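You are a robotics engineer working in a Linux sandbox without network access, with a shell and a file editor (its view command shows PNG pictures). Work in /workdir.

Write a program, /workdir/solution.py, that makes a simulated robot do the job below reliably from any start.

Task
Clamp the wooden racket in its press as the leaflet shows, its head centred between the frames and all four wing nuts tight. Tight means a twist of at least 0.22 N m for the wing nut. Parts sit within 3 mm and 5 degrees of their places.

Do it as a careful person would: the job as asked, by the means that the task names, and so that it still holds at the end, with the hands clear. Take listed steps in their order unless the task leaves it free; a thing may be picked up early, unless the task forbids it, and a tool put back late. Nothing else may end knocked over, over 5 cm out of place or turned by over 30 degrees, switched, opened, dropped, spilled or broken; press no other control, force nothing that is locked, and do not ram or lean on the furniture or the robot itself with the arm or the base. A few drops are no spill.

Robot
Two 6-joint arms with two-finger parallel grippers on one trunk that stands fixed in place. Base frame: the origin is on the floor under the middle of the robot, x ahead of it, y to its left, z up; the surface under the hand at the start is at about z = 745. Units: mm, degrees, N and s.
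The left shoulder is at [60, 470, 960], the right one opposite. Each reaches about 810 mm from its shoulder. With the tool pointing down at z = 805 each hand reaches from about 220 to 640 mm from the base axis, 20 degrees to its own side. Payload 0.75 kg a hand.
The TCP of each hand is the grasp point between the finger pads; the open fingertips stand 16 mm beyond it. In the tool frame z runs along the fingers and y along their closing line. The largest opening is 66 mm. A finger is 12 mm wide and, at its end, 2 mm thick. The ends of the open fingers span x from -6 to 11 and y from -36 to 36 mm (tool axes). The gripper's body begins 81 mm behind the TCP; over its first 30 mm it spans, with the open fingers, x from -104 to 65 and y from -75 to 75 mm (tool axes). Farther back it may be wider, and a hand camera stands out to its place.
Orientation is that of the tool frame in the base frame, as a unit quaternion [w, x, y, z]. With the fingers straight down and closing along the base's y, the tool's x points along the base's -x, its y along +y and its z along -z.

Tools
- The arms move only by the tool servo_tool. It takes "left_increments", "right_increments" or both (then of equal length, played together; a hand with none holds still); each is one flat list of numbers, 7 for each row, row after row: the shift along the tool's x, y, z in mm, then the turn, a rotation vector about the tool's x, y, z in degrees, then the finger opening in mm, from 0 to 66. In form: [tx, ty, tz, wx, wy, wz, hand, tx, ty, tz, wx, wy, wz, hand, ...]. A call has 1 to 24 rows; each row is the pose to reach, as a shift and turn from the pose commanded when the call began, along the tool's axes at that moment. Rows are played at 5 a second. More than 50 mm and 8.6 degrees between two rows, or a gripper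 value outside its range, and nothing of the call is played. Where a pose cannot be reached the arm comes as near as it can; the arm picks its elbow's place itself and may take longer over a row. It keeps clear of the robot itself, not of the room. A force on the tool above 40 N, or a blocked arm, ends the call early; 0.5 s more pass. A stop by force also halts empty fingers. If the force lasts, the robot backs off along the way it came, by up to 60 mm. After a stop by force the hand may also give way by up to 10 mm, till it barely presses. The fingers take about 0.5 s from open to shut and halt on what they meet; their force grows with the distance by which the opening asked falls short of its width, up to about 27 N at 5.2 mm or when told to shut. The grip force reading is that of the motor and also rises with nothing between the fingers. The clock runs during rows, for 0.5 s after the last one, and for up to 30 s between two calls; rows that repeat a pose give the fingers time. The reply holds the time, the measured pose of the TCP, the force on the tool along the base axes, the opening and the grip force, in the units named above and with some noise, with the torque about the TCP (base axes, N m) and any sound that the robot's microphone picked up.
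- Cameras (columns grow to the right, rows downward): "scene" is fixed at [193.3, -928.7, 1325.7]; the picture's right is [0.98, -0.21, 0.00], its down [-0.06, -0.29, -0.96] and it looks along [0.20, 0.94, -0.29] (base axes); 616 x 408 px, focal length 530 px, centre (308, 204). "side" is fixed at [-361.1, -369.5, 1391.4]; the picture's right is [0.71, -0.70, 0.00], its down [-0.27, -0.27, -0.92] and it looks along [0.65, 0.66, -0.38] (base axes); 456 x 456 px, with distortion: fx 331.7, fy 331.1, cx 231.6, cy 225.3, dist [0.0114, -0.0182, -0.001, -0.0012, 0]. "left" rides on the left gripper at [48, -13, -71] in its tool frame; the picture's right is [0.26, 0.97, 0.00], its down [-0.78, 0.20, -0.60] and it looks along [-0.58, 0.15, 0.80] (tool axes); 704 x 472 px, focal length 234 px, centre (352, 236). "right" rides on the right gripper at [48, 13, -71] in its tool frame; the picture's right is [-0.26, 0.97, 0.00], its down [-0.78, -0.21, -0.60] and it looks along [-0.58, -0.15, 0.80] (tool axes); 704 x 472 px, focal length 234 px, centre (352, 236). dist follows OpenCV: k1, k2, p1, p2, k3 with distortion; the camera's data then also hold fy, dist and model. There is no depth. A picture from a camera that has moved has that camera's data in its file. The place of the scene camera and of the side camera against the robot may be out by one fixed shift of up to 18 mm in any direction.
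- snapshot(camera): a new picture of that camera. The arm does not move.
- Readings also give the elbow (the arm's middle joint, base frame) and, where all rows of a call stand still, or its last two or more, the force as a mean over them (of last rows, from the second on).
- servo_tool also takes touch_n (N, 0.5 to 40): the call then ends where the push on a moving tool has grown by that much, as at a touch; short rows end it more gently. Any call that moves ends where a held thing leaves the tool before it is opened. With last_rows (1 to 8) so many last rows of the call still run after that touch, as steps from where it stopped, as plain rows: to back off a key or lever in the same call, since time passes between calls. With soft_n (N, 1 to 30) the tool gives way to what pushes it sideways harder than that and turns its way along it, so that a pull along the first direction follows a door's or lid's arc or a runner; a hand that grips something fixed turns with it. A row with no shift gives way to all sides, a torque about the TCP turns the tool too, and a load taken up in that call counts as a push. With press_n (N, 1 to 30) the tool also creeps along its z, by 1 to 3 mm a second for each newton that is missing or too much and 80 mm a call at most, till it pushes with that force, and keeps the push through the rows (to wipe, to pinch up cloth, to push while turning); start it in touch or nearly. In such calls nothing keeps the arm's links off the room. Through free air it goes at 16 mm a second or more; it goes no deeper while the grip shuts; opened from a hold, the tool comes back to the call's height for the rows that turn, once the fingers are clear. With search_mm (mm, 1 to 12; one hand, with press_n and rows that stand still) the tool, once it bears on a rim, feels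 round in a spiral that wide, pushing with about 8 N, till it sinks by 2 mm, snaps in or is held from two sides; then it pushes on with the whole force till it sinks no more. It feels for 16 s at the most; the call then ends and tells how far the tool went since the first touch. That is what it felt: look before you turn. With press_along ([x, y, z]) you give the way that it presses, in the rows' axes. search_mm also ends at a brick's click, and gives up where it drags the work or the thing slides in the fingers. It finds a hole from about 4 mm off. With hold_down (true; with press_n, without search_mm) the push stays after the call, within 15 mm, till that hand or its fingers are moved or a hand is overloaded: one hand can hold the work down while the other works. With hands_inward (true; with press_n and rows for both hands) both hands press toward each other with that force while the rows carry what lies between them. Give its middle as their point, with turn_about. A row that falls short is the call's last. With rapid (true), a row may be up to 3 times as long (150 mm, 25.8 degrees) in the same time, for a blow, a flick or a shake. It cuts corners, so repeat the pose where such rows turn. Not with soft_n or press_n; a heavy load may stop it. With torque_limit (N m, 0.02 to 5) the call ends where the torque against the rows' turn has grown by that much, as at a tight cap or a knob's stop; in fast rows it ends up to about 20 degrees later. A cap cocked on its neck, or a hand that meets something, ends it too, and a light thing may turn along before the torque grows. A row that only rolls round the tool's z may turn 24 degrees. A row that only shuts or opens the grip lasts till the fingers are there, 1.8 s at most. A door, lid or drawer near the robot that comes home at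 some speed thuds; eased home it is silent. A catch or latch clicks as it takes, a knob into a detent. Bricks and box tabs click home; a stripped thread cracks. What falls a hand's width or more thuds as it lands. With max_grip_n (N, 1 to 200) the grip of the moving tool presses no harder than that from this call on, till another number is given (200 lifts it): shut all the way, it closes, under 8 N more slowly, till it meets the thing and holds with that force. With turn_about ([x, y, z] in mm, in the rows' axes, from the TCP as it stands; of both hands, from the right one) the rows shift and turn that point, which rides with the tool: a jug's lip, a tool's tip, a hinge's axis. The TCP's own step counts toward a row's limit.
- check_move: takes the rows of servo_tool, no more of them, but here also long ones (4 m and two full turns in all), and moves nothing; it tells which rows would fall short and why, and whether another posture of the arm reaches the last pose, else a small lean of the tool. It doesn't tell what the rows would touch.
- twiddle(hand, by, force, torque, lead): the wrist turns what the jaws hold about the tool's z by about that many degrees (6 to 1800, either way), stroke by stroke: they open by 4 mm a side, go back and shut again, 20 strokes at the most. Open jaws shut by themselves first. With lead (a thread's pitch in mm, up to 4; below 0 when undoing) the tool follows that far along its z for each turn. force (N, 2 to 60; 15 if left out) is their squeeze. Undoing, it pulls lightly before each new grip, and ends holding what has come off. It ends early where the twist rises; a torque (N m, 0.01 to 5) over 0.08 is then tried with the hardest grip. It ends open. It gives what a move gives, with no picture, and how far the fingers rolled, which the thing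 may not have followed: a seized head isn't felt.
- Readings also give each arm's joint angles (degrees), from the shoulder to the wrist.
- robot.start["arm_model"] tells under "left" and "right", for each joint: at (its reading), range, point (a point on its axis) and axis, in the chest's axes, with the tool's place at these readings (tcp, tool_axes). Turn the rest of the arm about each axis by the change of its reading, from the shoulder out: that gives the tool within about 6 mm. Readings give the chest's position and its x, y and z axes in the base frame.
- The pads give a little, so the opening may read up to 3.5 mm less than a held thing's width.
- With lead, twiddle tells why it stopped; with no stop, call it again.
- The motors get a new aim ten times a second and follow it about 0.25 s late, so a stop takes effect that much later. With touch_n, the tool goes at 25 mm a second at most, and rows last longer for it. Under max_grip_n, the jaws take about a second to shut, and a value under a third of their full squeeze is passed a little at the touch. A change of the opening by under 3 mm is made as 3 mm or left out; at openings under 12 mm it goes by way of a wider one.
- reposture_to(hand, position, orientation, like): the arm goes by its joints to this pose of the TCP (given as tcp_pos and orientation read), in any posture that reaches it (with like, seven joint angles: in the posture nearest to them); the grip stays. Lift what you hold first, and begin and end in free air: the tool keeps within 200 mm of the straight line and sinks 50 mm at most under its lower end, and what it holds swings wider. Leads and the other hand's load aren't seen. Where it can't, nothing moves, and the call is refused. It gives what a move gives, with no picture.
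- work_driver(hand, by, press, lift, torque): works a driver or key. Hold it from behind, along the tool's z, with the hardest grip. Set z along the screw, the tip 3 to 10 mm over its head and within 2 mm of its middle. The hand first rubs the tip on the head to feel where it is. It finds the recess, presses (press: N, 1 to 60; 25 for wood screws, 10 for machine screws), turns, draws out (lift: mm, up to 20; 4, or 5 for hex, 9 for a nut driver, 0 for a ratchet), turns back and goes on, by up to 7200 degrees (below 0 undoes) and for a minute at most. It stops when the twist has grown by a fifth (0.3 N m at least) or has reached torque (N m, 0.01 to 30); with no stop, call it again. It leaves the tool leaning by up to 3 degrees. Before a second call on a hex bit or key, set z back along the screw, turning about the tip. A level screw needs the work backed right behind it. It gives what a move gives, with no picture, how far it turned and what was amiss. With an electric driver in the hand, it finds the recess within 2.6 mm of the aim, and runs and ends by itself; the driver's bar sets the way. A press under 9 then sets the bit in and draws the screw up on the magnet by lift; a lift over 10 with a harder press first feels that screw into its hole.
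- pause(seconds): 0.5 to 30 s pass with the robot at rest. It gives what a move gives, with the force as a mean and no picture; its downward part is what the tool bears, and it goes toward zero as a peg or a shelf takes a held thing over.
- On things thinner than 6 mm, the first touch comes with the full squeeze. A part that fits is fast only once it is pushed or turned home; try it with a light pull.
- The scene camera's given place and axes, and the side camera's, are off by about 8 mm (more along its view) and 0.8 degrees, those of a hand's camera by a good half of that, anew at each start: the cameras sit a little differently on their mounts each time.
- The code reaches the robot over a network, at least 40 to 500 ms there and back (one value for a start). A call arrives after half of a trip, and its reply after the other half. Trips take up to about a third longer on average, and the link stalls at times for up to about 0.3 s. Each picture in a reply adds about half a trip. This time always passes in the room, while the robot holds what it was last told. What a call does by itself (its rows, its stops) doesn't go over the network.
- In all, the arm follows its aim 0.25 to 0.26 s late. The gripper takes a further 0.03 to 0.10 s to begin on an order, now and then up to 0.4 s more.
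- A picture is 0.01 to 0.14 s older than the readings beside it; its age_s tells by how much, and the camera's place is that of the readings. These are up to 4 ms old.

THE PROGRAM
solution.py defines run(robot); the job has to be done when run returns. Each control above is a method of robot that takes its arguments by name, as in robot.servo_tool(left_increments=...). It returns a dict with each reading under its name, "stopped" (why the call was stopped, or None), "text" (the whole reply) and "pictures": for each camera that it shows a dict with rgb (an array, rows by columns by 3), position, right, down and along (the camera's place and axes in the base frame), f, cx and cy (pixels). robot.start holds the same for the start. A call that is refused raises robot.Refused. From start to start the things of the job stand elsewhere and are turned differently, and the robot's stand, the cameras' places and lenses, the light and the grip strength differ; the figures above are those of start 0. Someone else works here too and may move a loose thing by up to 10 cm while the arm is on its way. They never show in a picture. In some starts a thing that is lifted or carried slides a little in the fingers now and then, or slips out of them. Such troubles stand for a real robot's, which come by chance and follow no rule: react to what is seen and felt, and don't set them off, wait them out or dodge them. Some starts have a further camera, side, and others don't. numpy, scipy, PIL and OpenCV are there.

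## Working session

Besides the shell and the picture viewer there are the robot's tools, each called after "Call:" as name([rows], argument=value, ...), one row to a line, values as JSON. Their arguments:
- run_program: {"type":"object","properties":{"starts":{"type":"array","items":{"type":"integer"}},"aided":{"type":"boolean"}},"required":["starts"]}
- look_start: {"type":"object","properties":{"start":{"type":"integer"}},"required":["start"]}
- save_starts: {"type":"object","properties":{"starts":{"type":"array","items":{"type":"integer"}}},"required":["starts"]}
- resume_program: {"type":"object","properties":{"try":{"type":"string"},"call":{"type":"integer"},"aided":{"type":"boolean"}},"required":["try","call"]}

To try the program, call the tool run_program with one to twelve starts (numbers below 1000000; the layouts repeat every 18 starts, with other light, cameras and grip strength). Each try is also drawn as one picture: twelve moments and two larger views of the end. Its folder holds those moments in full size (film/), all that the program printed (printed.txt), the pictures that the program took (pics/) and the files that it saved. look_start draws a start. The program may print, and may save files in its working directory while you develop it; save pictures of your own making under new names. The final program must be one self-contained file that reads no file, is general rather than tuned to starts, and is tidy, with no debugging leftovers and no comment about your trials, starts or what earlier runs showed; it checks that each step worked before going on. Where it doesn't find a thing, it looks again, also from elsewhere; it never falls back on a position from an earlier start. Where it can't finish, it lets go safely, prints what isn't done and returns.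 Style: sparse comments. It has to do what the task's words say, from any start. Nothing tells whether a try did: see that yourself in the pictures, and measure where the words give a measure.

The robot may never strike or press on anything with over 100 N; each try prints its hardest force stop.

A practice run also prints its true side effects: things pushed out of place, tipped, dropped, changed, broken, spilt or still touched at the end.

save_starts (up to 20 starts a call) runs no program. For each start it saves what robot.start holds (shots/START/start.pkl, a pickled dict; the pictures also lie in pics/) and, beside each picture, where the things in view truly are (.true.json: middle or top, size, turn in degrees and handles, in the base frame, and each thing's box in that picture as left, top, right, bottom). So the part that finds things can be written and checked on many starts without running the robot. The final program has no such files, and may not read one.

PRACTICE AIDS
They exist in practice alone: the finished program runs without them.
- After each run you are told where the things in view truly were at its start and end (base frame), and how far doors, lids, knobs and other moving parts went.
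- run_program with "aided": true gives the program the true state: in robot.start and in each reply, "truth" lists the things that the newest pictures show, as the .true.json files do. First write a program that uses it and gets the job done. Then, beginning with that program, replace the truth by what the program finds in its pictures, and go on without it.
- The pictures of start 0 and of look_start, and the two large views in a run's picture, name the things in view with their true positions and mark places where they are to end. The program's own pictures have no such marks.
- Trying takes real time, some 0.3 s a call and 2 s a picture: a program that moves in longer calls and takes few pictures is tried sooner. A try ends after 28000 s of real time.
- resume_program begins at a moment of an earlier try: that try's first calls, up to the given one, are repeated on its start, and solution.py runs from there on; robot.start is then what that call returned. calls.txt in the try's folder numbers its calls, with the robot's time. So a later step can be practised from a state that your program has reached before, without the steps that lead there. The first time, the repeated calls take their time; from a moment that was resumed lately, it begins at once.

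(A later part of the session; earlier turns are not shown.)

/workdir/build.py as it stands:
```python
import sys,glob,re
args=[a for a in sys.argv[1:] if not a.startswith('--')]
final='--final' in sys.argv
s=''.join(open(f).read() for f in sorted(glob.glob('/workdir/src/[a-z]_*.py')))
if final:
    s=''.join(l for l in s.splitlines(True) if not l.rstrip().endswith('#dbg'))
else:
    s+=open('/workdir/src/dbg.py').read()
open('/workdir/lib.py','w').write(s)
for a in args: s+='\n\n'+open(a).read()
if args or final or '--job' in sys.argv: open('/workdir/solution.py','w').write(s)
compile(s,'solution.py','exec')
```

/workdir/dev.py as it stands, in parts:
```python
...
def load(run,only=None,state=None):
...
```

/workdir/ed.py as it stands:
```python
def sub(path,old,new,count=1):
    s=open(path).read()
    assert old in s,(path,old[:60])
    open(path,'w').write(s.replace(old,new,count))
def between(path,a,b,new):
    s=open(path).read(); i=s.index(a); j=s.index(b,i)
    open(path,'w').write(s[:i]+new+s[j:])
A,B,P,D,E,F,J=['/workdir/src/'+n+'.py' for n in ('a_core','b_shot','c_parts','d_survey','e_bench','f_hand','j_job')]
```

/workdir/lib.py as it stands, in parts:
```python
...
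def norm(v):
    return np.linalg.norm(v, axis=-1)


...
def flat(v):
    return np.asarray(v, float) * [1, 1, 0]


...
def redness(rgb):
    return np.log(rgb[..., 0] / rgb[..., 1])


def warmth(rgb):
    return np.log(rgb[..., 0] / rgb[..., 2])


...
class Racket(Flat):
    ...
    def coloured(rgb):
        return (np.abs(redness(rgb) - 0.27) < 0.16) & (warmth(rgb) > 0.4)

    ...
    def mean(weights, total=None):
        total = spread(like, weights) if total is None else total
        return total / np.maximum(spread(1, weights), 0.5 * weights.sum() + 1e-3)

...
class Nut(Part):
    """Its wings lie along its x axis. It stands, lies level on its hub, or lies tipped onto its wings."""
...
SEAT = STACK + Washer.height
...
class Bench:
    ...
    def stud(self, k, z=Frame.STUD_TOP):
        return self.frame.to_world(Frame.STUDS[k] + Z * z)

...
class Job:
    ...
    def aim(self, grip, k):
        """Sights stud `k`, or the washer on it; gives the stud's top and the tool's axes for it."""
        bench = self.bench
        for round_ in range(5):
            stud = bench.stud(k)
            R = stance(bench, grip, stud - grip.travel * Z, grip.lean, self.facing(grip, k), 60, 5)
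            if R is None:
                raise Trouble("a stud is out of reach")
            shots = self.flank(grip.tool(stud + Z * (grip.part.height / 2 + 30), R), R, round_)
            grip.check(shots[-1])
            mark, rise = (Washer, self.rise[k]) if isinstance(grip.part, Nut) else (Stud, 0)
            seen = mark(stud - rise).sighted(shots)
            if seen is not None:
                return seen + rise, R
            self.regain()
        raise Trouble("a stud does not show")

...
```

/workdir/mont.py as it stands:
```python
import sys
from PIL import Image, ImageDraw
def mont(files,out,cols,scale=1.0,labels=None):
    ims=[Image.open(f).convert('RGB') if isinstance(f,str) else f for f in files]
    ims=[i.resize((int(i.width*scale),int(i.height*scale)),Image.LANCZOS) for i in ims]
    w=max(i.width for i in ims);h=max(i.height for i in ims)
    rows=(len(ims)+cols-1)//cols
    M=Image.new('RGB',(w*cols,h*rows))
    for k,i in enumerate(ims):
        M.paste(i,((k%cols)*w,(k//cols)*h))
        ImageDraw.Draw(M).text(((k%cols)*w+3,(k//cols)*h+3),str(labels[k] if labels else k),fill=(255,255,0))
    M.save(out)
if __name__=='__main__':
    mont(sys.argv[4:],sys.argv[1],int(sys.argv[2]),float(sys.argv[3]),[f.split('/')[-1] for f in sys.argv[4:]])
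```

```bash
cd /workdir && cat > e12.py <<'EOF'
from ed import *
sub(B,'return (np.abs(redness(rgb) - 0.27) < 0.16) & (warmth(rgb) > 0.4)','return (redness(rgb) > 0.04) & (warmth(rgb) > 0.3)')
sub(J,'''            if seen is not None:
                return Nut(seen, nut.R)
''','''            if seen is not None and norm(flat(seen - nut.p)) < 4 + 2 * round_:
                seen[2] = max(seen[2], bench.stud(k, SEAT + Nut.height / 2)[2] - 1)
                return Nut(seen, nut.R)
''')
EOF
python3 e12.py; grep -h "sighted" -B1 runs/041*/dbg.txt | grep -A1 "wing nut" | grep sighted | sed 's/[][]/ /g' | awk '{print sqrt($3*$3+$4*$4), $5}' > /tmp/s.txt; python3 -c "
import numpy as np; a=np.loadtxt('/tmp/s.txt'); print(len(a),np.percentile(a[:,0],[50,75,90,97,100]),np.percentile(a[:,1],[0,3,25,50,75,97,100]))"
for t in Board Frame TopFrame Racket; do echo -n "$t share: "; grep -h "track $t " runs/04[01]*/dbg.txt runs/038*/dbg.txt | sed 's/\[[^]]*\]//g' | awk '{print $3}' | sort -n | awk '{a[NR]=$1} END{for(i=1;i<=NR;i+=int(NR/24))printf "%s ",a[i]; print ""}'; done; echo together; grep -h "together" runs/04[01]*/dbg.txt runs/038*/dbg.txt | sed 's/^\[[0-9]*\] together \[//; s/\].*//' | awk '{m=$1; for(i=2;i<=NF;i++) if($i<m)m=$i; print m}' | sort -n | head -12 | tr '\n' ' '
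```

```text
147 [2.41646   4.7796    6.247604  7.4389826 8.92951  ] [-6.34   -3.5724 -1.565  -0.82   -0.37    0.5934 11.21  ]
Board share: 0.50 0.91 0.93 0.95 0.95 0.96 0.96 0.97 0.97 0.98 0.98 0.98 0.99 0.99 0.99 0.99 0.99 0.99 0.99 0.99 1.00 1.00 1.00 1.00 1.00 1.00 
Frame share: 0.57 0.63 0.64 0.66 0.67 0.68 0.70 0.71 0.71 0.71 0.72 0.73 0.73 0.74 0.74 0.74 0.75 0.76 0.87 0.90 0.91 0.93 0.94 0.96 
TopFrame share: 0.43 0.53 0.54 0.55 0.56 0.56 0.56 0.57 0.57 0.57 0.58 0.58 0.58 0.59 0.59 0.60 0.62 0.65 0.89 0.94 0.95 0.96 0.97 0.97 0.98 
Racket share: 0.08 0.35 0.40 0.45 0.47 0.50 0.53 0.64 0.65 0.67 0.68 0.69 0.70 0.70 0.71 0.71 0.72 0.72 0.72 0.73 0.74 0.74 0.75 0.75 0.76 0.77 0.82 
together
0.45 0.47 0.47 0.47 0.47 0.47 0.49 0.49 0.49 0.49 0.49 0.49 
```

Call:
save_starts(starts=[100,101,102,103,104,105,106,107,108,109,110,111,112,113,114,115,116,117,118,119])

```text
shots/100: start.pkl, pics/000_scene.true.json, pics/000_right.true.json, pics/000_left.true.json, pics/000_side.true.json
shots/101: start.pkl, pics/000_scene.true.json, pics/000_right.true.json, pics/000_left.true.json, pics/000_side.true.json
shots/102: start.pkl, pics/000_scene.true.json, pics/000_right.true.json, pics/000_left.true.json, pics/000_side.true.json
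shots/103: start.pkl, pics/000_scene.true.json, pics/000_right.true.json, pics/000_left.true.json, pics/000_side.true.json
shots/104: start.pkl, pics/000_scene.true.json, pics/000_right.true.json, pics/000_left.true.json, pics/000_side.true.json
shots/105: start.pkl, pics/000_scene.true.json, pics/000_right.true.json, pics/000_left.true.json, pics/000_side.true.json
shots/106: start.pkl, pics/000_scene.true.json, pics/000_right.true.json, pics/000_left.true.json, pics/000_side.true.json
shots/107: start.pkl, pics/000_scene.true.json, pics/000_right.true.json, pics/000_left.true.json, pics/000_side.true.json
shots/108: start.pkl, pics/000_scene.true.json, pics/000_right.true.json, pics/000_left.true.json, pics/000_side.true.json
shots/109: start.pkl, pics/000_scene.true.json, pics/000_right.true.json, pics/000_left.true.json, pics/000_side.true.json
shots/110: start.pkl, pics/000_scene.true.json, pics/000_right.true.json, pics/000_left.true.json, pics/000_side.true.json
shots/111: start.pkl, pics/000_scene.true.json, pics/000_right.true.json, pics/000_left.true.json, pics/000_side.true.json
shots/112: start.pkl, pics/000_scene.true.json, pics/000_right.true.json, pics/000_left.true.json, pics/000_side.true.json
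shots/113: start.pkl, pics/000_scene.true.json, pics/000_right.true.json, pics/000_left.true.json, pics/000_side.true.json
shots/114: start.pkl, pics/000_scene.true.json, pics/000_right.true.json, pics/000_left.true.json, pics/000_side.true.json
shots/115: start.pkl, pics/000_scene.true.json, pics/000_right.true.json, pics/000_left.true.json, pics/000_side.true.json
shots/116: start.pkl, pics/000_scene.true.json, pics/000_right.true.json, pics/000_left.true.json, pics/000_side.true.json
shots/117: start.pkl, pics/000_scene.true.json, pics/000_right.true.json, pics/000_left.true.json, pics/000_side.true.json
shots/118: start.pkl, pics/000_scene.true.json, pics/000_right.true.json, pics/000_left.true.json, pics/000_side.true.json
shots/119: start.pkl, pics/000_scene.true.json, pics/000_right.true.json, pics/000_left.true.json, pics/000_side.true.json
```

Call:
save_starts(starts=[120,121,122,123,124,125,126,127,128,129,130,131,132,133,134,135,136,137,138,139])

```text
shots/120: start.pkl, pics/000_scene.true.json, pics/000_right.true.json, pics/000_left.true.json, pics/000_side.true.json
shots/121: start.pkl, pics/000_scene.true.json, pics/000_right.true.json, pics/000_left.true.json, pics/000_side.true.json
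shots/122: start.pkl, pics/000_scene.true.json, pics/000_right.true.json, pics/000_left.true.json, pics/000_side.true.json
shots/123: start.pkl, pics/000_scene.true.json, pics/000_right.true.json, pics/000_left.true.json, pics/000_side.true.json
shots/124: start.pkl, pics/000_scene.true.json, pics/000_right.true.json, pics/000_left.true.json, pics/000_side.true.json
shots/125: start.pkl, pics/000_scene.true.json, pics/000_right.true.json, pics/000_left.true.json, pics/000_side.true.json
shots/126: start.pkl, pics/000_scene.true.json, pics/000_right.true.json, pics/000_left.true.json, pics/000_side.true.json
shots/127: start.pkl, pics/000_scene.true.json, pics/000_right.true.json, pics/000_left.true.json, pics/000_side.true.json
shots/128: start.pkl, pics/000_scene.true.json, pics/000_right.true.json, pics/000_left.true.json, pics/000_side.true.json
shots/129: start.pkl, pics/000_scene.true.json, pics/000_right.true.json, pics/000_left.true.json, pics/000_side.true.json
shots/130: start.pkl, pics/000_scene.true.json, pics/000_right.true.json, pics/000_left.true.json, pics/000_side.true.json
shots/131: start.pkl, pics/000_scene.true.json, pics/000_right.true.json, pics/000_left.true.json, pics/000_side.true.json
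shots/132: start.pkl, pics/000_scene.true.json, pics/000_right.true.json, pics/000_left.true.json, pics/000_side.true.json
shots/133: start.pkl, pics/000_scene.true.json, pics/000_right.true.json, pics/000_left.true.json, pics/000_side.true.json
shots/134: start.pkl, pics/000_scene.true.json, pics/000_right.true.json, pics/000_left.true.json, pics/000_side.true.json
shots/135: start.pkl, pics/000_scene.true.json, pics/000_right.true.json, pics/000_left.true.json, pics/000_side.true.json
shots/136: start.pkl, pics/000_scene.true.json, pics/000_right.true.json, pics/000_left.true.json, pics/000_side.true.json
shots/137: start.pkl, pics/000_scene.true.json, pics/000_right.true.json, pics/000_left.true.json, pics/000_side.true.json
shots/138: start.pkl, pics/000_scene.true.json, pics/000_right.true.json, pics/000_left.true.json, pics/000_side.true.json
shots/139: start.pkl, pics/000_scene.true.json, pics/000_right.true.json, pics/000_left.true.json, pics/000_side.true.json
```

Call:
save_starts(starts=[140,141,142,143,144,145,146,147,148,149,150,151,152,153,154,155,156,157,158,159])

```text
shots/140: start.pkl, pics/000_scene.true.json, pics/000_right.true.json, pics/000_left.true.json, pics/000_side.true.json
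shots/141: start.pkl, pics/000_scene.true.json, pics/000_right.true.json, pics/000_left.true.json, pics/000_side.true.json
shots/142: start.pkl, pics/000_scene.true.json, pics/000_right.true.json, pics/000_left.true.json, pics/000_side.true.json
shots/143: start.pkl, pics/000_scene.true.json, pics/000_right.true.json, pics/000_left.true.json, pics/000_side.true.json
shots/144: start.pkl, pics/000_scene.true.json, pics/000_right.true.json, pics/000_left.true.json, pics/000_side.true.json
shots/145: start.pkl, pics/000_scene.true.json, pics/000_right.true.json, pics/000_left.true.json, pics/000_side.true.json
shots/146: start.pkl, pics/000_scene.true.json, pics/000_right.true.json, pics/000_left.true.json, pics/000_side.true.json
shots/147: start.pkl, pics/000_scene.true.json, pics/000_right.true.json, pics/000_left.true.json, pics/000_side.true.json
shots/148: start.pkl, pics/000_scene.true.json, pics/000_right.true.json, pics/000_left.true.json, pics/000_side.true.json
shots/149: start.pkl, pics/000_scene.true.json, pics/000_right.true.json, pics/000_left.true.json, pics/000_side.true.json
shots/150: start.pkl, pics/000_scene.true.json, pics/000_right.true.json, pics/000_left.true.json, pics/000_side.true.json
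shots/151: start.pkl, pics/000_scene.true.json, pics/000_right.true.json, pics/000_left.true.json, pics/000_side.true.json
shots/152: start.pkl, pics/000_scene.true.json, pics/000_right.true.json, pics/000_left.true.json, pics/000_side.true.json
shots/153: start.pkl, pics/000_scene.true.json, pics/000_right.true.json, pics/000_left.true.json, pics/000_side.true.json
shots/154: start.pkl, pics/000_scene.true.json, pics/000_right.true.json, pics/000_left.true.json, pics/000_side.true.json
shots/155: start.pkl, pics/000_scene.true.json, pics/000_right.true.json, pics/000_left.true.json, pics/000_side.true.json
shots/156: start.pkl, pics/000_scene.true.json, pics/000_right.true.json, pics/000_left.true.json, pics/000_side.true.json
shots/157: start.pkl, pics/000_scene.true.json, pics/000_right.true.json, pics/000_left.true.json, pics/000_side.true.json
shots/158: start.pkl, pics/000_scene.true.json, pics/000_right.true.json, pics/000_left.true.json, pics/000_side.true.json
shots/159: start.pkl, pics/000_scene.true.json, pics/000_right.true.json, pics/000_left.true.json, pics/000_side.true.json
```

```bash
cd /workdir && python3 build.py && cat > an39.py <<'EOF'
from dev import *
import os
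from scipy.ndimage import gaussian_filter
lib.VERBOSE=False
def stats(path,side):
    im=np.array(Image.open(f'{path}/pics/000_{side}.png').convert('RGB')).astype(np.float32)
    j=json.load(open(f'{path}/pics/000_{side}.json'))
    px=np.mgrid[:704:3,:472:3].reshape(2,-1).T
    C=np.array([j['right'],j['down'],j['along']]).T; c=np.array(j['position'])
    rays=np.c_[(px-[j['cx'],j['cy']])/j['f'],np.ones(len(px))]@C.T
    at=c+rays*((745-c[2])/np.minimum(rays[:,2:],-1e-3))
    ok=(norm(flat(at-c))<400)&(at[:,0]>250)&(px[:,1]<170)
    col=im[px[ok,1],px[ok,0]]; sel=col[:,2]>np.percentile(col[:,2],55); t=np.median(col[sel],0)
    g=im.mean(2); hp=g-gaussian_filter(g,1.5); noise=1.48*np.median(np.abs(hp[px[ok,1],px[ok,0]][sel]))
    g1=np.hypot(*np.gradient(gaussian_filter(g,0.5))); g2=np.hypot(*np.gradient(gaussian_filter(g,2.5))); m=g1>np.percentile(g1,99.3)
    return [t[1],np.log(t[0]/t[1]),np.log(t[1]/t[2]),noise,(g1[m]/g2[m]).mean(),j['f']]
done={int(r.split('start')[1]):r for r in glob.glob('runs/03[89]_*')+glob.glob('runs/04*_*')}
new={int(os.path.basename(r)):r for r in glob.glob('shots/1[0-9][0-9]')}
D={k:stats(v,'left')+stats(v,'right') for k,v in done.items()}; N={k:stats(v,'left')+stats(v,'right') for k,v in new.items() if k not in done}
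A=np.array(list(D.values())); B=np.array(list(N.values())); K=np.array(list(N))
for i,n in enumerate('bright rg gb noise sharp f'.split()*2):
    o=np.argsort(B[:,i]); print('LR'[i//6],n,'run',np.percentile(A[:,i],[0,50,100]).round(2),'| low',*['%d:%.2f'%(K[j],B[j,i]) for j in o[:3]],'| high',*['%d:%.2f'%(K[j],B[j,i]) for j in o[-3:]])
EOF
python3 an39.py
```

```text
L bright run [150.  169.5 226. ] | low 102:138.00 120:138.00 111:143.00 | high 149:214.00 133:219.00 126:223.00
L rg run [-0.04  0.05  0.14] | low 126:-0.04 125:0.00 132:0.01 | high 130:0.11 159:0.11 102:0.11
L gb run [0.05 0.1  0.16] | low 126:0.02 155:0.04 158:0.04 | high 137:0.14 115:0.16 102:0.17
L noise run [0.68 1.14 2.3 ] | low 156:0.67 126:0.69 136:0.69 | high 102:2.25 147:2.28 121:2.31
L sharp run [ 2.77  6.44 16.99] | low 148:2.48 123:2.63 146:2.63 | high 144:14.01 150:14.18 114:15.13
L f run [234.5 234.5 234.5] | low 158:234.50 138:234.50 134:234.50 | high 155:234.50 140:234.50 153:234.50
R bright run [133. 174. 230.] | low 136:145.00 111:150.00 154:151.00 | high 145:220.00 130:229.00 153:255.00
R rg run [-0.01  0.05  0.15] | low 120:-0.02 106:-0.02 153:0.00 | high 159:0.09 135:0.11 147:0.14
R gb run [0.04 0.1  0.16] | low 154:0.03 155:0.04 106:0.04 | high 159:0.13 113:0.13 124:0.13
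R noise run [0.58 1.32 2.12] | low 132:0.61 124:0.62 136:0.65 | high 110:2.16 121:2.22 101:2.28
R sharp run [2.53 4.41 7.39] | low 114:2.46 141:2.77 124:2.83 | high 113:7.07 129:7.11 137:7.84
R f run [234.5 234.5 234.5] | low 158:234.50 138:234.50 134:234.50 | high 155:234.50 140:234.50 153:234.50
```

```bash
cd /workdir && python3 build.py --job && rm -rf src_042 && cp -r src src_042
```

```text
(no output)
```

Call:
run_program(starts=[153,102,120,126,130,147,121,148,114,133,111,123])

```text
start 153: the program ran to its end; ended at 2712 s after 1070 calls; force stops 0; side effects: none; picture: runs/045_start153/film.png
truly, at the start (base frame, mm): studded press frame middle [524.0, 266.0, 768.0], turned -89.0 degrees; wooden racket middle [373.0, 380.0, 756.0], turned -89.0 degrees; top press frame middle [638.0, 607.0, 759.0], turned -80.0 degrees; black spacer middle [475.0, -22.0, 755.0], turned 124.0 degrees; steel washer middle [373.0, -21.0, 763.0], turned 95.0 degrees; black spacer middle [318.0, -64.0, 759.0], turned 109.0 degrees; steel washer middle [378.0, -77.0, 763.0], turned 95.0 degrees; black spacer middle [518.0, -38.0, 750.0], turned 86.0 degrees; steel washer middle [383.0, -133.0, 763.0], turned 95.0 degrees; black spacer middle [328.0, -194.0, 759.0], turned 95.0 degrees; steel washer middle [388.0, -189.0, 763.0], turned 95.0 degrees; wing nut middle [431.0, -16.0, 764.0], turned -175.0 degrees; wing nut middle [444.0, -74.0, 761.0], turned 56.0 degrees; wing nut middle [441.0, -128.0, 764.0], turned -175.0 degrees; wing nut middle [465.0, -176.0, 761.0], turned -47.0 degrees; fittings board middle [381.0, -105.0, 753.0], turned -85.0 degrees
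truly, at the end (base frame, mm): studded press frame middle [521.0, 264.0, 768.0], turned -90.0 degrees; wooden racket middle [521.0, 59.0, 760.0], turned -90.0 degrees; top press frame middle [523.0, 263.0, 780.0], turned -90.0 degrees; black spacer middle [444.0, 147.0, 760.0], turned -117.0 degrees; steel washer middle [424.0, 382.0, 777.0], turned -171.0 degrees; black spacer middle [619.0, 383.0, 760.0], turned 158.0 degrees; steel washer middle [620.0, 382.0, 777.0], turned -171.0 degrees; black spacer middle [423.0, 383.0, 760.0], turned 151.0 degrees; steel washer middle [423.0, 382.0, 780.0], turned 158.0 degrees; black spacer middle [598.0, 147.0, 760.0], turned 37.0 degrees; steel washer middle [599.0, 146.0, 777.0], turned 143.0 degrees; wing nut middle [431.0, -16.0, 764.0], turned -175.0 degrees; wing nut middle [443.0, -75.0, 761.0], turned 56.0 degrees; wing nut middle [441.0, -128.0, 764.0], turned -175.0 degrees; wing nut middle [464.0, -175.0, 761.0], turned -47.0 degrees; red scrap tray middle [541.0, -425.0, 759.0], turned -90.0 degrees
Gave up, as no washer could be taken. Not done: the washers, the wing nuts, tightening, sliding the press back, the last check.

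start 102: the program ran to its end; ended at 2317 s after 1355 calls; force stops 0; side effects: none; picture: runs/045_start102/film.png
truly, at the start (base frame, mm): studded press frame middle [531.0, 270.0, 768.0], turned -90.0 degrees; wooden racket middle [381.0, 386.0, 756.0], turned -90.0 degrees; top press frame middle [651.0, 590.0, 759.0], turned -96.0 degrees; black spacer middle [316.0, -11.0, 759.0], turned 90.0 degrees; steel washer middle [376.0, -11.0, 763.0], turned 90.0 degrees; black spacer middle [480.0, -38.0, 754.0], turned -162.0 degrees; steel washer middle [376.0, -67.0, 763.0], turned 90.0 degrees; black spacer middle [534.0, -161.0, 750.0], turned 143.0 degrees; steel washer middle [376.0, -123.0, 763.0], turned 90.0 degrees; black spacer middle [316.0, -179.0, 759.0], turned 90.0 degrees; steel washer middle [376.0, -179.0, 763.0], turned 90.0 degrees; wing nut middle [434.0, -11.0, 764.0], turned -180.0 degrees; wing nut middle [434.0, -67.0, 764.0], turned -180.0 degrees; wing nut middle [421.0, -101.0, 761.0], turned -10.0 degrees; wing nut middle [434.0, -179.0, 764.0], turned -180.0 degrees; fittings board middle [376.0, -95.0, 753.0], turned -90.0 degrees
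truly, at the end (base frame, mm): studded press frame middle [535.0, 277.0, 768.0], turned -92.0 degrees; wooden racket middle [526.0, 72.0, 760.0], turned -92.0 degrees; top press frame middle [534.0, 278.0, 780.0], turned -92.0 degrees; black spacer middle [637.0, 392.0, 760.0], turned 139.0 degrees; steel washer middle [636.0, 391.0, 777.0], turned 174.0 degrees; black spacer middle [607.0, 157.0, 760.0], turned -81.0 degrees; steel washer middle [441.0, 399.0, 777.0], turned 160.0 degrees; black spacer middle [454.0, 162.0, 760.0], turned -167.0 degrees; steel washer middle [607.0, 156.0, 777.0], turned 129.0 degrees; black spacer middle [441.0, 398.0, 760.0], turned 152.0 degrees; steel washer middle [453.0, 162.0, 777.0], turned 128.0 degrees; wing nut middle [637.0, 391.0, 788.0], turned -64.0 degrees; wing nut middle [441.0, 398.0, 788.0], turned -174.0 degrees; wing nut middle [453.0, 162.0, 789.0], turned -116.0 degrees; wing nut middle [607.0, 156.0, 789.0], turned 3.0 degrees; red scrap tray middle [541.0, -425.0, 759.0], turned -90.0 degrees

start 120: the program ran to its end; ended at 2919 s after 1394 calls; force stops 0; side effects: none; picture: runs/045_start120/film.png
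truly, at the start (base frame, mm): studded press frame middle [531.0, 270.0, 768.0], turned -90.0 degrees; wooden racket middle [381.0, 386.0, 756.0], turned -90.0 degrees; top press frame middle [651.0, 591.0, 759.0], turned -96.0 degrees; black spacer middle [316.0, -11.0, 759.0], turned 90.0 degrees; steel washer middle [376.0, -11.0, 763.0], turned 90.0 degrees; black spacer middle [480.0, -38.0, 754.0], turned -162.0 degrees; steel washer middle [376.0, -67.0, 763.0], turned 90.0 degrees; black spacer middle [535.0, -161.0, 750.0], turned 143.0 degrees; steel washer middle [376.0, -123.0, 763.0], turned 90.0 degrees; black spacer middle [316.0, -179.0, 759.0], turned 90.0 degrees; steel washer middle [376.0, -179.0, 763.0], turned 90.0 degrees; wing nut middle [434.0, -11.0, 764.0], turned -180.0 degrees; wing nut middle [434.0, -67.0, 764.0], turned -180.0 degrees; wing nut middle [421.0, -101.0, 761.0], turned -10.0 degrees; wing nut middle [434.0, -179.0, 764.0], turned -180.0 degrees; fittings board middle [376.0, -95.0, 753.0], turned -90.0 degrees
truly, at the end (base frame, mm): studded press frame middle [537.0, 274.0, 768.0], turned -93.0 degrees; wooden racket middle [525.0, 68.0, 761.0], turned -93.0 degrees; top press frame middle [536.0, 274.0, 780.0], turned -93.0 degrees; black spacer middle [641.0, 386.0, 760.0], turned 138.0 degrees; steel washer middle [641.0, 387.0, 777.0], turned 172.0 degrees; black spacer middle [607.0, 152.0, 760.0], turned -44.0 degrees; steel washer middle [446.0, 397.0, 777.0], turned 159.0 degrees; black spacer middle [454.0, 160.0, 760.0], turned -168.0 degrees; steel washer middle [607.0, 151.0, 777.0], turned 131.0 degrees; black spacer middle [446.0, 397.0, 760.0], turned 150.0 degrees; steel washer middle [453.0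, 161.0, 777.0], turned 124.0 degrees; wing nut middle [641.0, 386.0, 788.0], turned -71.0 degrees; wing nut middle [446.0, 397.0, 788.0], turned 172.0 degrees; wing nut middle [453.0, 160.0, 789.0], turned -114.0 degrees; wing nut middle [607.0, 151.0, 789.0], turned 74.0 degrees; red scrap tray middle [541.0, -425.0, 759.0], turned -90.0 degrees

start 126: the program ran to its end; ended at 2414 s after 1287 calls; force stops 0; side effects: none; picture: runs/045_start126/film.png
truly, at the start (base frame, mm): studded press frame middle [531.0, 320.0, 768.0], turned -90.0 degrees; wooden racket middle [381.0, 436.0, 756.0], turned -90.0 degrees; top press frame middle [630.0, 680.0, 759.0], turned -89.0 degrees; black spacer middle [511.0, 23.0, 750.0], turned -54.0 degrees; steel washer middle [376.0, 42.0, 763.0], turned 87.0 degrees; black spacer middle [328.0, 27.0, 759.0], turned 45.0 degrees; steel washer middle [372.0, -14.0, 763.0], turned 87.0 degrees; black spacer middle [505.0, -34.0, 750.0], turned -88.0 degrees; steel washer middle [369.0, -69.0, 763.0], turned 87.0 degrees; black spacer middle [532.0, -111.0, 750.0], turned -14.0 degrees; steel washer middle [366.0, -125.0, 763.0], turned 87.0 degrees; wing nut middle [433.0, 39.0, 764.0], turned 177.0 degrees; wing nut middle [430.0, -17.0, 764.0], turned 177.0 degrees; wing nut middle [427.0, -73.0, 764.0], turned 177.0 degrees; wing nut middle [443.0, -137.0, 761.0], turned -76.0 degrees; fittings board middle [371.0, -41.0, 753.0], turned -93.0 degrees
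truly, at the end (base frame, mm): studded press frame middle [535.0, 326.0, 768.0], turned -93.0 degrees; wooden racket middle [522.0, 122.0, 761.0], turned -93.0 degrees; top press frame middle [534.0, 327.0, 780.0], turned -93.0 degrees; black spacer middle [444.0, 449.0, 760.0], turned 12.0 degrees; steel washer middle [639.0, 438.0, 777.0], turned 142.0 degrees; black spacer middle [639.0, 439.0, 760.0], turned 99.0 degrees; steel washer middle [443.0, 450.0, 777.0], turned 179.0 degrees; black spacer middle [605.0, 204.0, 760.0], turned -40.0 degrees; steel washer middle [605.0, 205.0, 777.0], turned -63.0 degrees; black spacer middle [451.0, 212.0, 760.0], turned 41.0 degrees; steel washer middle [451.0, 213.0, 777.0], turned 123.0 degrees; wing nut middle [639.0, 438.0, 788.0], turned 109.0 degrees; wing nut middle [444.0, 450.0, 788.0], turned 4.0 degrees; wing nut middle [605.0, 204.0, 789.0], turned 73.0 degrees; wing nut middle [451.0, 213.0, 789.0], turned -113.0 degrees; white butt cap middle [521.0, -489.0, 760.0], turned -90.0 degrees

start 130: the program ran to its end; ended at 2947 s after 1400 calls; force stops 0; side effects: none; picture: runs/045_start130/film.png
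truly, at the start (base frame, mm): studded press frame middle [481.0, 209.0, 768.0], turned -91.0 degrees; wooden racket middle [333.0, 327.0, 756.0], turned -91.0 degrees; top press frame middle [633.0, 547.0, 759.0], turned -114.0 degrees; black spacer middle [284.0, -79.0, 759.0], turned 46.0 degrees; steel washer middle [326.0, -61.0, 763.0], turned 90.0 degrees; black spacer middle [427.0, -219.0, 755.0], turned -98.0 degrees; steel washer middle [326.0, -117.0, 763.0], turned 90.0 degrees; black spacer middle [427.0, -115.0, 754.0], turned -79.0 degrees; steel washer middle [326.0, -173.0, 763.0], turned 90.0 degrees; black spacer middle [278.0, -117.0, 759.0], turned 7.0 degrees; steel washer middle [326.0, -229.0, 763.0], turned 90.0 degrees; wing nut middle [369.0, -58.0, 761.0], turned -101.0 degrees; wing nut middle [384.0, -117.0, 764.0], turned -180.0 degrees; wing nut middle [384.0, -173.0, 764.0], turned -180.0 degrees; wing nut middle [384.0, -229.0, 764.0], turned -180.0 degrees; fittings board middle [326.0, -145.0, 753.0], turned -90.0 degrees
truly, at the end (base frame, mm): studded press frame middle [482.0, 205.0, 768.0], turned -93.0 degrees; wooden racket middle [470.0, 0.0, 760.0], turned -93.0 degrees; top press frame middle [481.0, 206.0, 780.0], turned -93.0 degrees; black spacer middle [586.0, 318.0, 760.0], turned 104.0 degrees; steel washer middle [399.0, 92.0, 777.0], turned -116.0 degrees; black spacer middle [399.0, 91.0, 760.0], turned 30.0 degrees; steel washer middle [585.0, 319.0, 777.0], turned 169.0 degrees; black spacer middle [554.0, 83.0, 760.0], turned 77.0 degrees; steel washer middle [390.0, 328.0, 777.0], turned 98.0 degrees; black spacer middle [390.0, 328.0, 760.0], turned 20.0 degrees; steel washer middle [552.0, 84.0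, 777.0], turned 119.0 degrees; wing nut middle [553.0, 83.0, 789.0], turned 5.0 degrees; wing nut middle [586.0, 318.0, 788.0], turned -88.0 degrees; wing nut middle [390.0, 328.0, 788.0], turned -10.0 degrees; wing nut middle [399.0, 91.0, 789.0], turned 59.0 degrees; red scrap tray middle [491.0, -475.0, 759.0], turned -90.0 degrees

start 147: the program ran to its end; ended at 2628 s after 1547 calls; force stops 1, the hardest at 41 N; side effects: none; picture: runs/045_start147/film.png
truly, at the start (base frame, mm): studded press frame middle [470.0, 164.0, 768.0], turned -91.0 degrees; wooden racket middle [322.0, 283.0, 756.0], turned -91.0 degrees; top press frame middle [601.0, 472.0, 759.0], turned -99.0 degrees; black spacer middle [285.0, -167.0, 759.0], turned -18.0 degrees; steel washer middle [331.0, -127.0, 763.0], turned 93.0 degrees; black spacer middle [426.0, -128.0, 759.0], turned 64.0 degrees; steel washer middle [334.0, -183.0, 763.0], turned 93.0 degrees; black spacer middle [281.0, -268.0, 759.0], turned 124.0 degrees; steel washer middle [337.0, -239.0, 763.0], turned 93.0 degrees; black spacer middle [477.0, -181.0, 750.0], turned 49.0 degrees; steel washer middle [340.0, -295.0, 763.0], turned 93.0 degrees; wing nut middle [389.0, -124.0, 764.0], turned -177.0 degrees; wing nut middle [392.0, -180.0, 764.0], turned -177.0 degrees; wing nut middle [395.0, -236.0, 764.0], turned -177.0 degrees; wing nut middle [398.0, -292.0, 764.0], turned -177.0 degrees; fittings board middle [336.0, -211.0, 753.0], turned -87.0 degrees
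truly, at the end (base frame, mm): studded press frame middle [469.0, 161.0, 768.0], turned -91.0 degrees; wooden racket middle [462.0, -43.0, 760.0], turned -92.0 degrees; top press frame middle [468.0, 162.0, 780.0], turned -92.0 degrees; steel washer middle [569.0, 277.0, 777.0], turned 158.0 degrees; steel washer middle [374.0, 282.0, 777.0], turned 104.0 degrees; steel washer middle [542.0, 41.0, 777.0], turned 131.0 degrees; steel washer middle [388.0, 46.0, 777.0], turned 71.0 degrees; wing nut middle [570.0, 276.0, 788.0], turned -81.0 degrees; wing nut middle [374.0, 281.0, 788.0], turned -18.0 degrees; wing nut middle [543.0, 41.0, 789.0], turned 8.0 degrees; wing nut middle [389.0, 45.0, 789.0], turned 55.0 degrees; fittings board middle [336.0, -211.0, 753.0], turned -87.0 degrees; red scrap tray middle [491.0, -525.0, 759.0], turned -90.0 degrees; white butt cap middle [471.0, -639.0, 760.0], turned -90.0 degrees

start 121: the program ran to its end; ended at 2942 s after 1379 calls; force stops 0; side effects: none; picture: runs/045_start121/film.png
truly, at the start (base frame, mm): studded press frame middle [458.0, 218.0, 768.0], turned -89.0 degrees; wooden racket middle [307.0, 333.0, 756.0], turned -89.0 degrees; top press frame middle [598.0, 540.0, 759.0], turned -74.0 degrees; black spacer middle [427.0, -67.0, 755.0], turned 15.0 degrees; steel washer middle [326.0, -61.0, 763.0], turned 90.0 degrees; black spacer middle [480.0, -94.0, 750.0], turned 161.0 degrees; steel washer middle [326.0, -117.0, 763.0], turned 90.0 degrees; black spacer middle [281.0, -130.0, 759.0], turned -175.0 degrees; steel washer middle [326.0, -173.0, 763.0], turned 90.0 degrees; black spacer middle [475.0, -148.0, 750.0], turned 176.0 degrees; steel washer middle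 [326.0, -229.0, 763.0], turned 90.0 degrees; wing nut middle [384.0, -61.0, 764.0], turned -180.0 degrees; wing nut middle [375.0, -135.0, 761.0], turned -126.0 degrees; wing nut middle [384.0, -173.0, 764.0], turned 180.0 degrees; wing nut middle [376.0, -238.0, 761.0], turned -89.0 degrees; fittings board middle [326.0, -145.0, 753.0], turned -90.0 degrees
truly, at the end (base frame, mm): studded press frame middle [459.0, 218.0, 768.0], turned -92.0 degrees; wooden racket middle [453.0, 13.0, 760.0], turned -92.0 degrees; top press frame middle [458.0, 220.0, 780.0], turned -92.0 degrees; black spacer middle [378.0, 102.0, 760.0], turned 52.0 degrees; steel washer middle [560.0, 333.0, 777.0], turned 172.0 degrees; black spacer middle [365.0, 340.0, 760.0], turned 179.0 degrees; steel washer middle [365.0, 340.0, 777.0], turned 122.0 degrees; black spacer middle [561.0, 332.0, 760.0], turned -118.0 degrees; steel washer middle [531.0, 98.0, 777.0], turned 113.0 degrees; black spacer middle [531.0, 98.0, 760.0], turned -177.0 degrees; steel washer middle [377.0, 104.0, 777.0], turned 120.0 degrees; wing nut middle [561.0, 333.0, 788.0], turned -79.0 degrees; wing nut middle [531.0, 98.0, 789.0], turned -169.0 degrees; wing nut middle [365.0, 340.0, 788.0], turned -9.0 degrees; wing nut middle [378.0, 103.0, 789.0], turned -124.0 degrees; red scrap tray middle [491.0, -475.0, 759.0], turned -90.0 degrees

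start 148: the program ran to its end; ended at 2692 s after 1310 calls; force stops 0; side effects: none; picture: runs/045_start148/film.png
truly, at the start (base frame, mm): studded press frame middle [481.0, 209.0, 768.0], turned -91.0 degrees; wooden racket middle [333.0, 327.0, 756.0], turned -91.0 degrees; top press frame middle [633.0, 547.0, 759.0], turned -114.0 degrees; black spacer middle [284.0, -79.0, 759.0], turned 46.0 degrees; steel washer middle [326.0, -61.0, 763.0], turned 90.0 degrees; black spacer middle [427.0, -219.0, 755.0], turned -98.0 degrees; steel washer middle [326.0, -117.0, 763.0], turned 90.0 degrees; black spacer middle [427.0, -115.0, 754.0], turned -79.0 degrees; steel washer middle [326.0, -173.0, 763.0], turned 90.0 degrees; black spacer middle [278.0, -117.0, 759.0], turned 7.0 degrees; steel washer middle [326.0, -229.0, 763.0], turned 90.0 degrees; wing nut middle [369.0, -58.0, 761.0], turned -101.0 degrees; wing nut middle [384.0, -117.0, 764.0], turned -180.0 degrees; wing nut middle [384.0, -173.0, 764.0], turned -180.0 degrees; wing nut middle [384.0, -229.0, 764.0], turned -180.0 degrees; fittings board middle [326.0, -145.0, 753.0], turned -90.0 degrees
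truly, at the end (base frame, mm): studded press frame middle [476.0, 212.0, 768.0], turned -91.0 degrees; wooden racket middle [470.0, 6.0, 760.0], turned -92.0 degrees; top press frame middle [475.0, 212.0, 780.0], turned -91.0 degrees; steel washer middle [576.0, 329.0, 777.0], turned 174.0 degrees; steel washer middle [381.0, 332.0, 777.0], turned 119.0 degrees; steel washer middle [550.0, 93.0, 777.0], turned 137.0 degrees; steel washer middle [396.0, 96.0, 777.0], turned 118.0 degrees; wing nut middle [380.0, 332.0, 788.0], turned -3.0 degrees; wing nut middle [576.0, 328.0, 788.0], turned -86.0 degrees; wing nut middle [550.0, 93.0, 789.0], turned -6.0 degrees; wing nut middle [396.0, 96.0, 789.0], turned 44.0 degrees; red scrap tray middle [491.0, -475.0, 759.0], turned -90.0 degrees; white butt cap middle [471.0, -589.0, 760.0], turned -90.0 degrees; fittings board middle [324.0, -145.0, 753.0], turned -91.0 degrees

start 114: the program ran to its end; ended at 1876 s after 1113 calls; force stops 0; side effects: none; picture: runs/045_start114/film.png
truly, at the start (base frame, mm): studded press frame middle [431.0, 370.0, 768.0], turned -90.0 degrees; wooden racket middle [281.0, 486.0, 756.0], turned -90.0 degrees; top press frame middle [571.0, 723.0, 759.0], turned -76.0 degrees; black spacer middle [420.0, -32.0, 750.0], turned -38.0 degrees; steel washer middle [276.0, 89.0, 763.0], turned 90.0 degrees; black spacer middle [408.0, 91.0, 750.0], turned -43.0 degrees; steel washer middle [276.0, 33.0, 763.0], turned 90.0 degrees; black spacer middle [223.0, -41.0, 759.0], turned 34.0 degrees; steel washer middle [276.0, -23.0, 763.0], turned 90.0 degrees; black spacer middle [421.0, -73.0, 750.0], turned 7.0 degrees; steel washer middle [276.0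, -79.0, 763.0], turned 90.0 degrees; wing nut middle [334.0, 89.0, 764.0], turned -180.0 degrees; wing nut middle [334.0, 33.0, 764.0], turned -180.0 degrees; wing nut middle [346.0, -17.0, 761.0], turned -180.0 degrees; wing nut middle [352.0, -76.0, 761.0], turned 95.0 degrees; fittings board middle [276.0, 5.0, 753.0], turned -90.0 degrees
truly, at the end (base frame, mm): studded press frame middle [430.0, 373.0, 768.0], turned -93.0 degrees; wooden racket middle [417.0, 169.0, 760.0], turned -93.0 degrees; top press frame middle [430.0, 373.0, 780.0], turned -93.0 degrees; steel washer middle [534.0, 486.0, 777.0], turned 178.0 degrees; steel washer middle [338.0, 497.0, 777.0], turned -179.0 degrees; steel washer middle [499.0, 251.0, 777.0], turned 150.0 degrees; steel washer middle [346.0, 260.0, 777.0], turned 138.0 degrees; wing nut middle [534.0, 485.0, 788.0], turned 124.0 degrees; wing nut middle [339.0, 496.0, 788.0], turned -173.0 degrees; wing nut middle [500.0, 251.0, 789.0], turned 10.0 degrees; wing nut middle [346.0, 260.0, 789.0], turned -120.0 degrees; white butt cap middle [421.0, -439.0, 760.0], turned -90.0 degrees; red scrap tray middle [441.0, -325.0, 759.0], turned -90.0 degrees; press leaflet middle [728.0, 312.0, 878.0], turned -83.0 degrees

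start 133: the program ran to its end; ended at 3004 s after 1397 calls; force stops 0; side effects: none; picture: runs/045_start133/film.png
truly, at the start (base frame, mm): studded press frame middle [510.0, 311.0, 768.0], turned -90.0 degrees; wooden racket middle [360.0, 426.0, 756.0], turned -90.0 degrees; top press frame middle [714.0, 633.0, 759.0], turned -92.0 degrees; black spacer middle [317.0, -4.0, 759.0], turned -20.0 degrees; steel washer middle [374.0, 23.0, 763.0], turned 94.0 degrees; black spacer middle [534.0, -55.0, 750.0], turned -81.0 degrees; steel washer middle [378.0, -33.0, 763.0], turned 94.0 degrees; black spacer middle [345.0, -114.0, 759.0], turned 107.0 degrees; steel washer middle [382.0, -88.0, 763.0], turned 94.0 degrees; black spacer middle [325.0, -54.0, 759.0], turned -146.0 degrees; steel washer middle [386.0, -144.0, 763.0], turned 94.0 degrees; wing nut middle [416.0, 13.0, 761.0], turned 151.0 degrees; wing nut middle [436.0, -28.0, 764.0], turned -176.0 degrees; wing nut middle [440.0, -84.0, 764.0], turned -176.0 degrees; wing nut middle [444.0, -140.0, 764.0], turned -176.0 degrees; fittings board middle [380.0, -61.0, 753.0], turned -86.0 degrees
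truly, at the end (base frame, mm): studded press frame middle [508.0, 316.0, 768.0], turned -91.0 degrees; wooden racket middle [506.0, 111.0, 760.0], turned -91.0 degrees; top press frame middle [507.0, 317.0, 780.0], turned -91.0 degrees; black spacer middle [608.0, 433.0, 760.0], turned 35.0 degrees; steel washer middle [607.0, 432.0, 777.0], turned -152.0 degrees; black spacer middle [430.0, 199.0, 760.0], turned -42.0 degrees; steel washer middle [412.0, 435.0, 777.0], turned -170.0 degrees; black spacer middle [584.0, 197.0, 760.0], turned 138.0 degrees; steel washer middle [583.0, 197.0, 777.0], turned 148.0 degrees; black spacer middle [411.0, 435.0, 760.0], turned -85.0 degrees; steel washer middle [429.0, 199.0, 777.0], turned 137.0 degrees; wing nut middle [584.0, 197.0, 789.0], turned -157.0 degrees; wing nut middle [608.0, 433.0, 788.0], turned -66.0 degrees; wing nut middle [412.0, 435.0, 788.0], turned 6.0 degrees; wing nut middle [430.0, 199.0, 789.0], turned 65.0 degrees; white butt cap middle [521.0, -489.0, 760.0], turned -90.0 degrees

start 111: the program ran to its end; ended at 2620 s after 1459 calls; force stops 0; side effects: none; picture: runs/045_start111/film.png
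truly, at the start (base frame, mm): studded press frame middle [470.0, 164.0, 768.0], turned -91.0 degrees; wooden racket middle [322.0, 283.0, 756.0], turned -91.0 degrees; top press frame middle [601.0, 472.0, 759.0], turned -99.0 degrees; black spacer middle [285.0, -167.0, 759.0], turned -18.0 degrees; steel washer middle [331.0, -127.0, 763.0], turned 93.0 degrees; black spacer middle [426.0, -128.0, 759.0], turned 64.0 degrees; steel washer middle [334.0, -183.0, 763.0], turned 93.0 degrees; black spacer middle [281.0, -268.0, 759.0], turned 124.0 degrees; steel washer middle [337.0, -239.0, 763.0], turned 93.0 degrees; black spacer middle [477.0, -181.0, 750.0], turned 49.0 degrees; steel washer middle [340.0, -295.0, 763.0], turned 93.0 degrees; wing nut middle [389.0, -124.0, 764.0], turned -177.0 degrees; wing nut middle [392.0, -180.0, 764.0], turned -177.0 degrees; wing nut middle [395.0, -236.0, 764.0], turned -177.0 degrees; wing nut middle [398.0, -292.0, 764.0], turned -177.0 degrees; fittings board middle [336.0, -211.0, 753.0], turned -87.0 degrees
truly, at the end (base frame, mm): studded press frame middle [474.0, 161.0, 768.0], turned -93.0 degrees; wooden racket middle [464.0, -41.0, 760.0], turned -92.0 degrees; top press frame middle [472.0, 163.0, 780.0], turned -93.0 degrees; black spacer middle [577.0, 274.0, 760.0], turned 20.0 degrees; steel washer middle [577.0, 275.0, 777.0], turned 159.0 degrees; black spacer middle [382.0, 284.0, 760.0], turned 118.0 degrees; steel washer middle [382.0, 284.0, 777.0], turned 102.0 degrees; black spacer middle [391.0, 47.0, 760.0], turned 143.0 degrees; steel washer middle [544.0, 40.0, 777.0], turned 129.0 degrees; black spacer middle [545.0, 39.0, 760.0], turned 93.0 degrees; steel washer middle [391.0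, 48.0, 777.0], turned 99.0 degrees; wing nut middle [577.0, 274.0, 788.0], turned -77.0 degrees; wing nut middle [382.0, 284.0, 788.0], turned -11.0 degrees; wing nut middle [545.0, 39.0, 789.0], turned 4.0 degrees; wing nut middle [391.0, 47.0, 789.0], turned 55.0 degrees; fittings board middle [336.0, -211.0, 753.0], turned -87.0 degrees

start 123: the program ran to its end; ended at 2522 s after 1448 calls; force stops 0; side effects: none; picture: runs/045_start123/film.png
truly, at the start (base frame, mm): studded press frame middle [519.0, 257.0, 768.0], turned -90.0 degrees; wooden racket middle [369.0, 372.0, 756.0], turned -90.0 degrees; top press frame middle [694.0, 570.0, 759.0], turned -89.0 degrees; black spacer middle [489.0, -7.0, 750.0], turned -171.0 degrees; steel washer middle [376.0, -11.0, 763.0], turned 90.0 degrees; black spacer middle [483.0, -151.0, 750.0], turned 178.0 degrees; steel washer middle [376.0, -67.0, 763.0], turned 90.0 degrees; black spacer middle [332.0, -95.0, 759.0], turned -172.0 degrees; steel washer middle [376.0, -123.0, 763.0], turned 90.0 degrees; black spacer middle [316.0, -149.0, 759.0], turned 15.0 degrees; steel washer middle [376.0, -179.0, 763.0], turned 90.0 degrees; wing nut middle [434.0, -11.0, 764.0], turned -180.0 degrees; wing nut middle [434.0, -67.0, 764.0], turned -180.0 degrees; wing nut middle [434.0, -123.0, 764.0], turned -180.0 degrees; wing nut middle [434.0, -179.0, 764.0], turned -180.0 degrees; fittings board middle [376.0, -95.0, 753.0], turned -90.0 degrees
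truly, at the end (base frame, mm): studded press frame middle [517.0, 265.0, 768.0], turned -91.0 degrees; wooden racket middle [513.0, 59.0, 760.0], turned -91.0 degrees; top press frame middle [517.0, 267.0, 780.0], turned -91.0 degrees; steel washer middle [617.0, 381.0, 777.0], turned 159.0 degrees; steel washer middle [421.0, 385.0, 777.0], turned 166.0 degrees; steel washer middle [591.0, 146.0, 777.0], turned 132.0 degrees; steel washer middle [437.0, 150.0, 777.0], turned 126.0 degrees; wing nut middle [618.0, 381.0, 788.0], turned -69.0 degrees; wing nut middle [422.0, 385.0, 788.0], turned -6.0 degrees; wing nut middle [592.0, 146.0, 789.0], turned 24.0 degrees; wing nut middle [438.0, 149.0, 789.0], turned 66.0 degrees; red scrap tray middle [541.0, -425.0, 759.0], turned -90.0 degrees; white butt cap middle [521.0, -539.0, 760.0], turned -90.0 degrees; fittings board middle [380.0, -97.0, 753.0], turned -89.0 degrees
```

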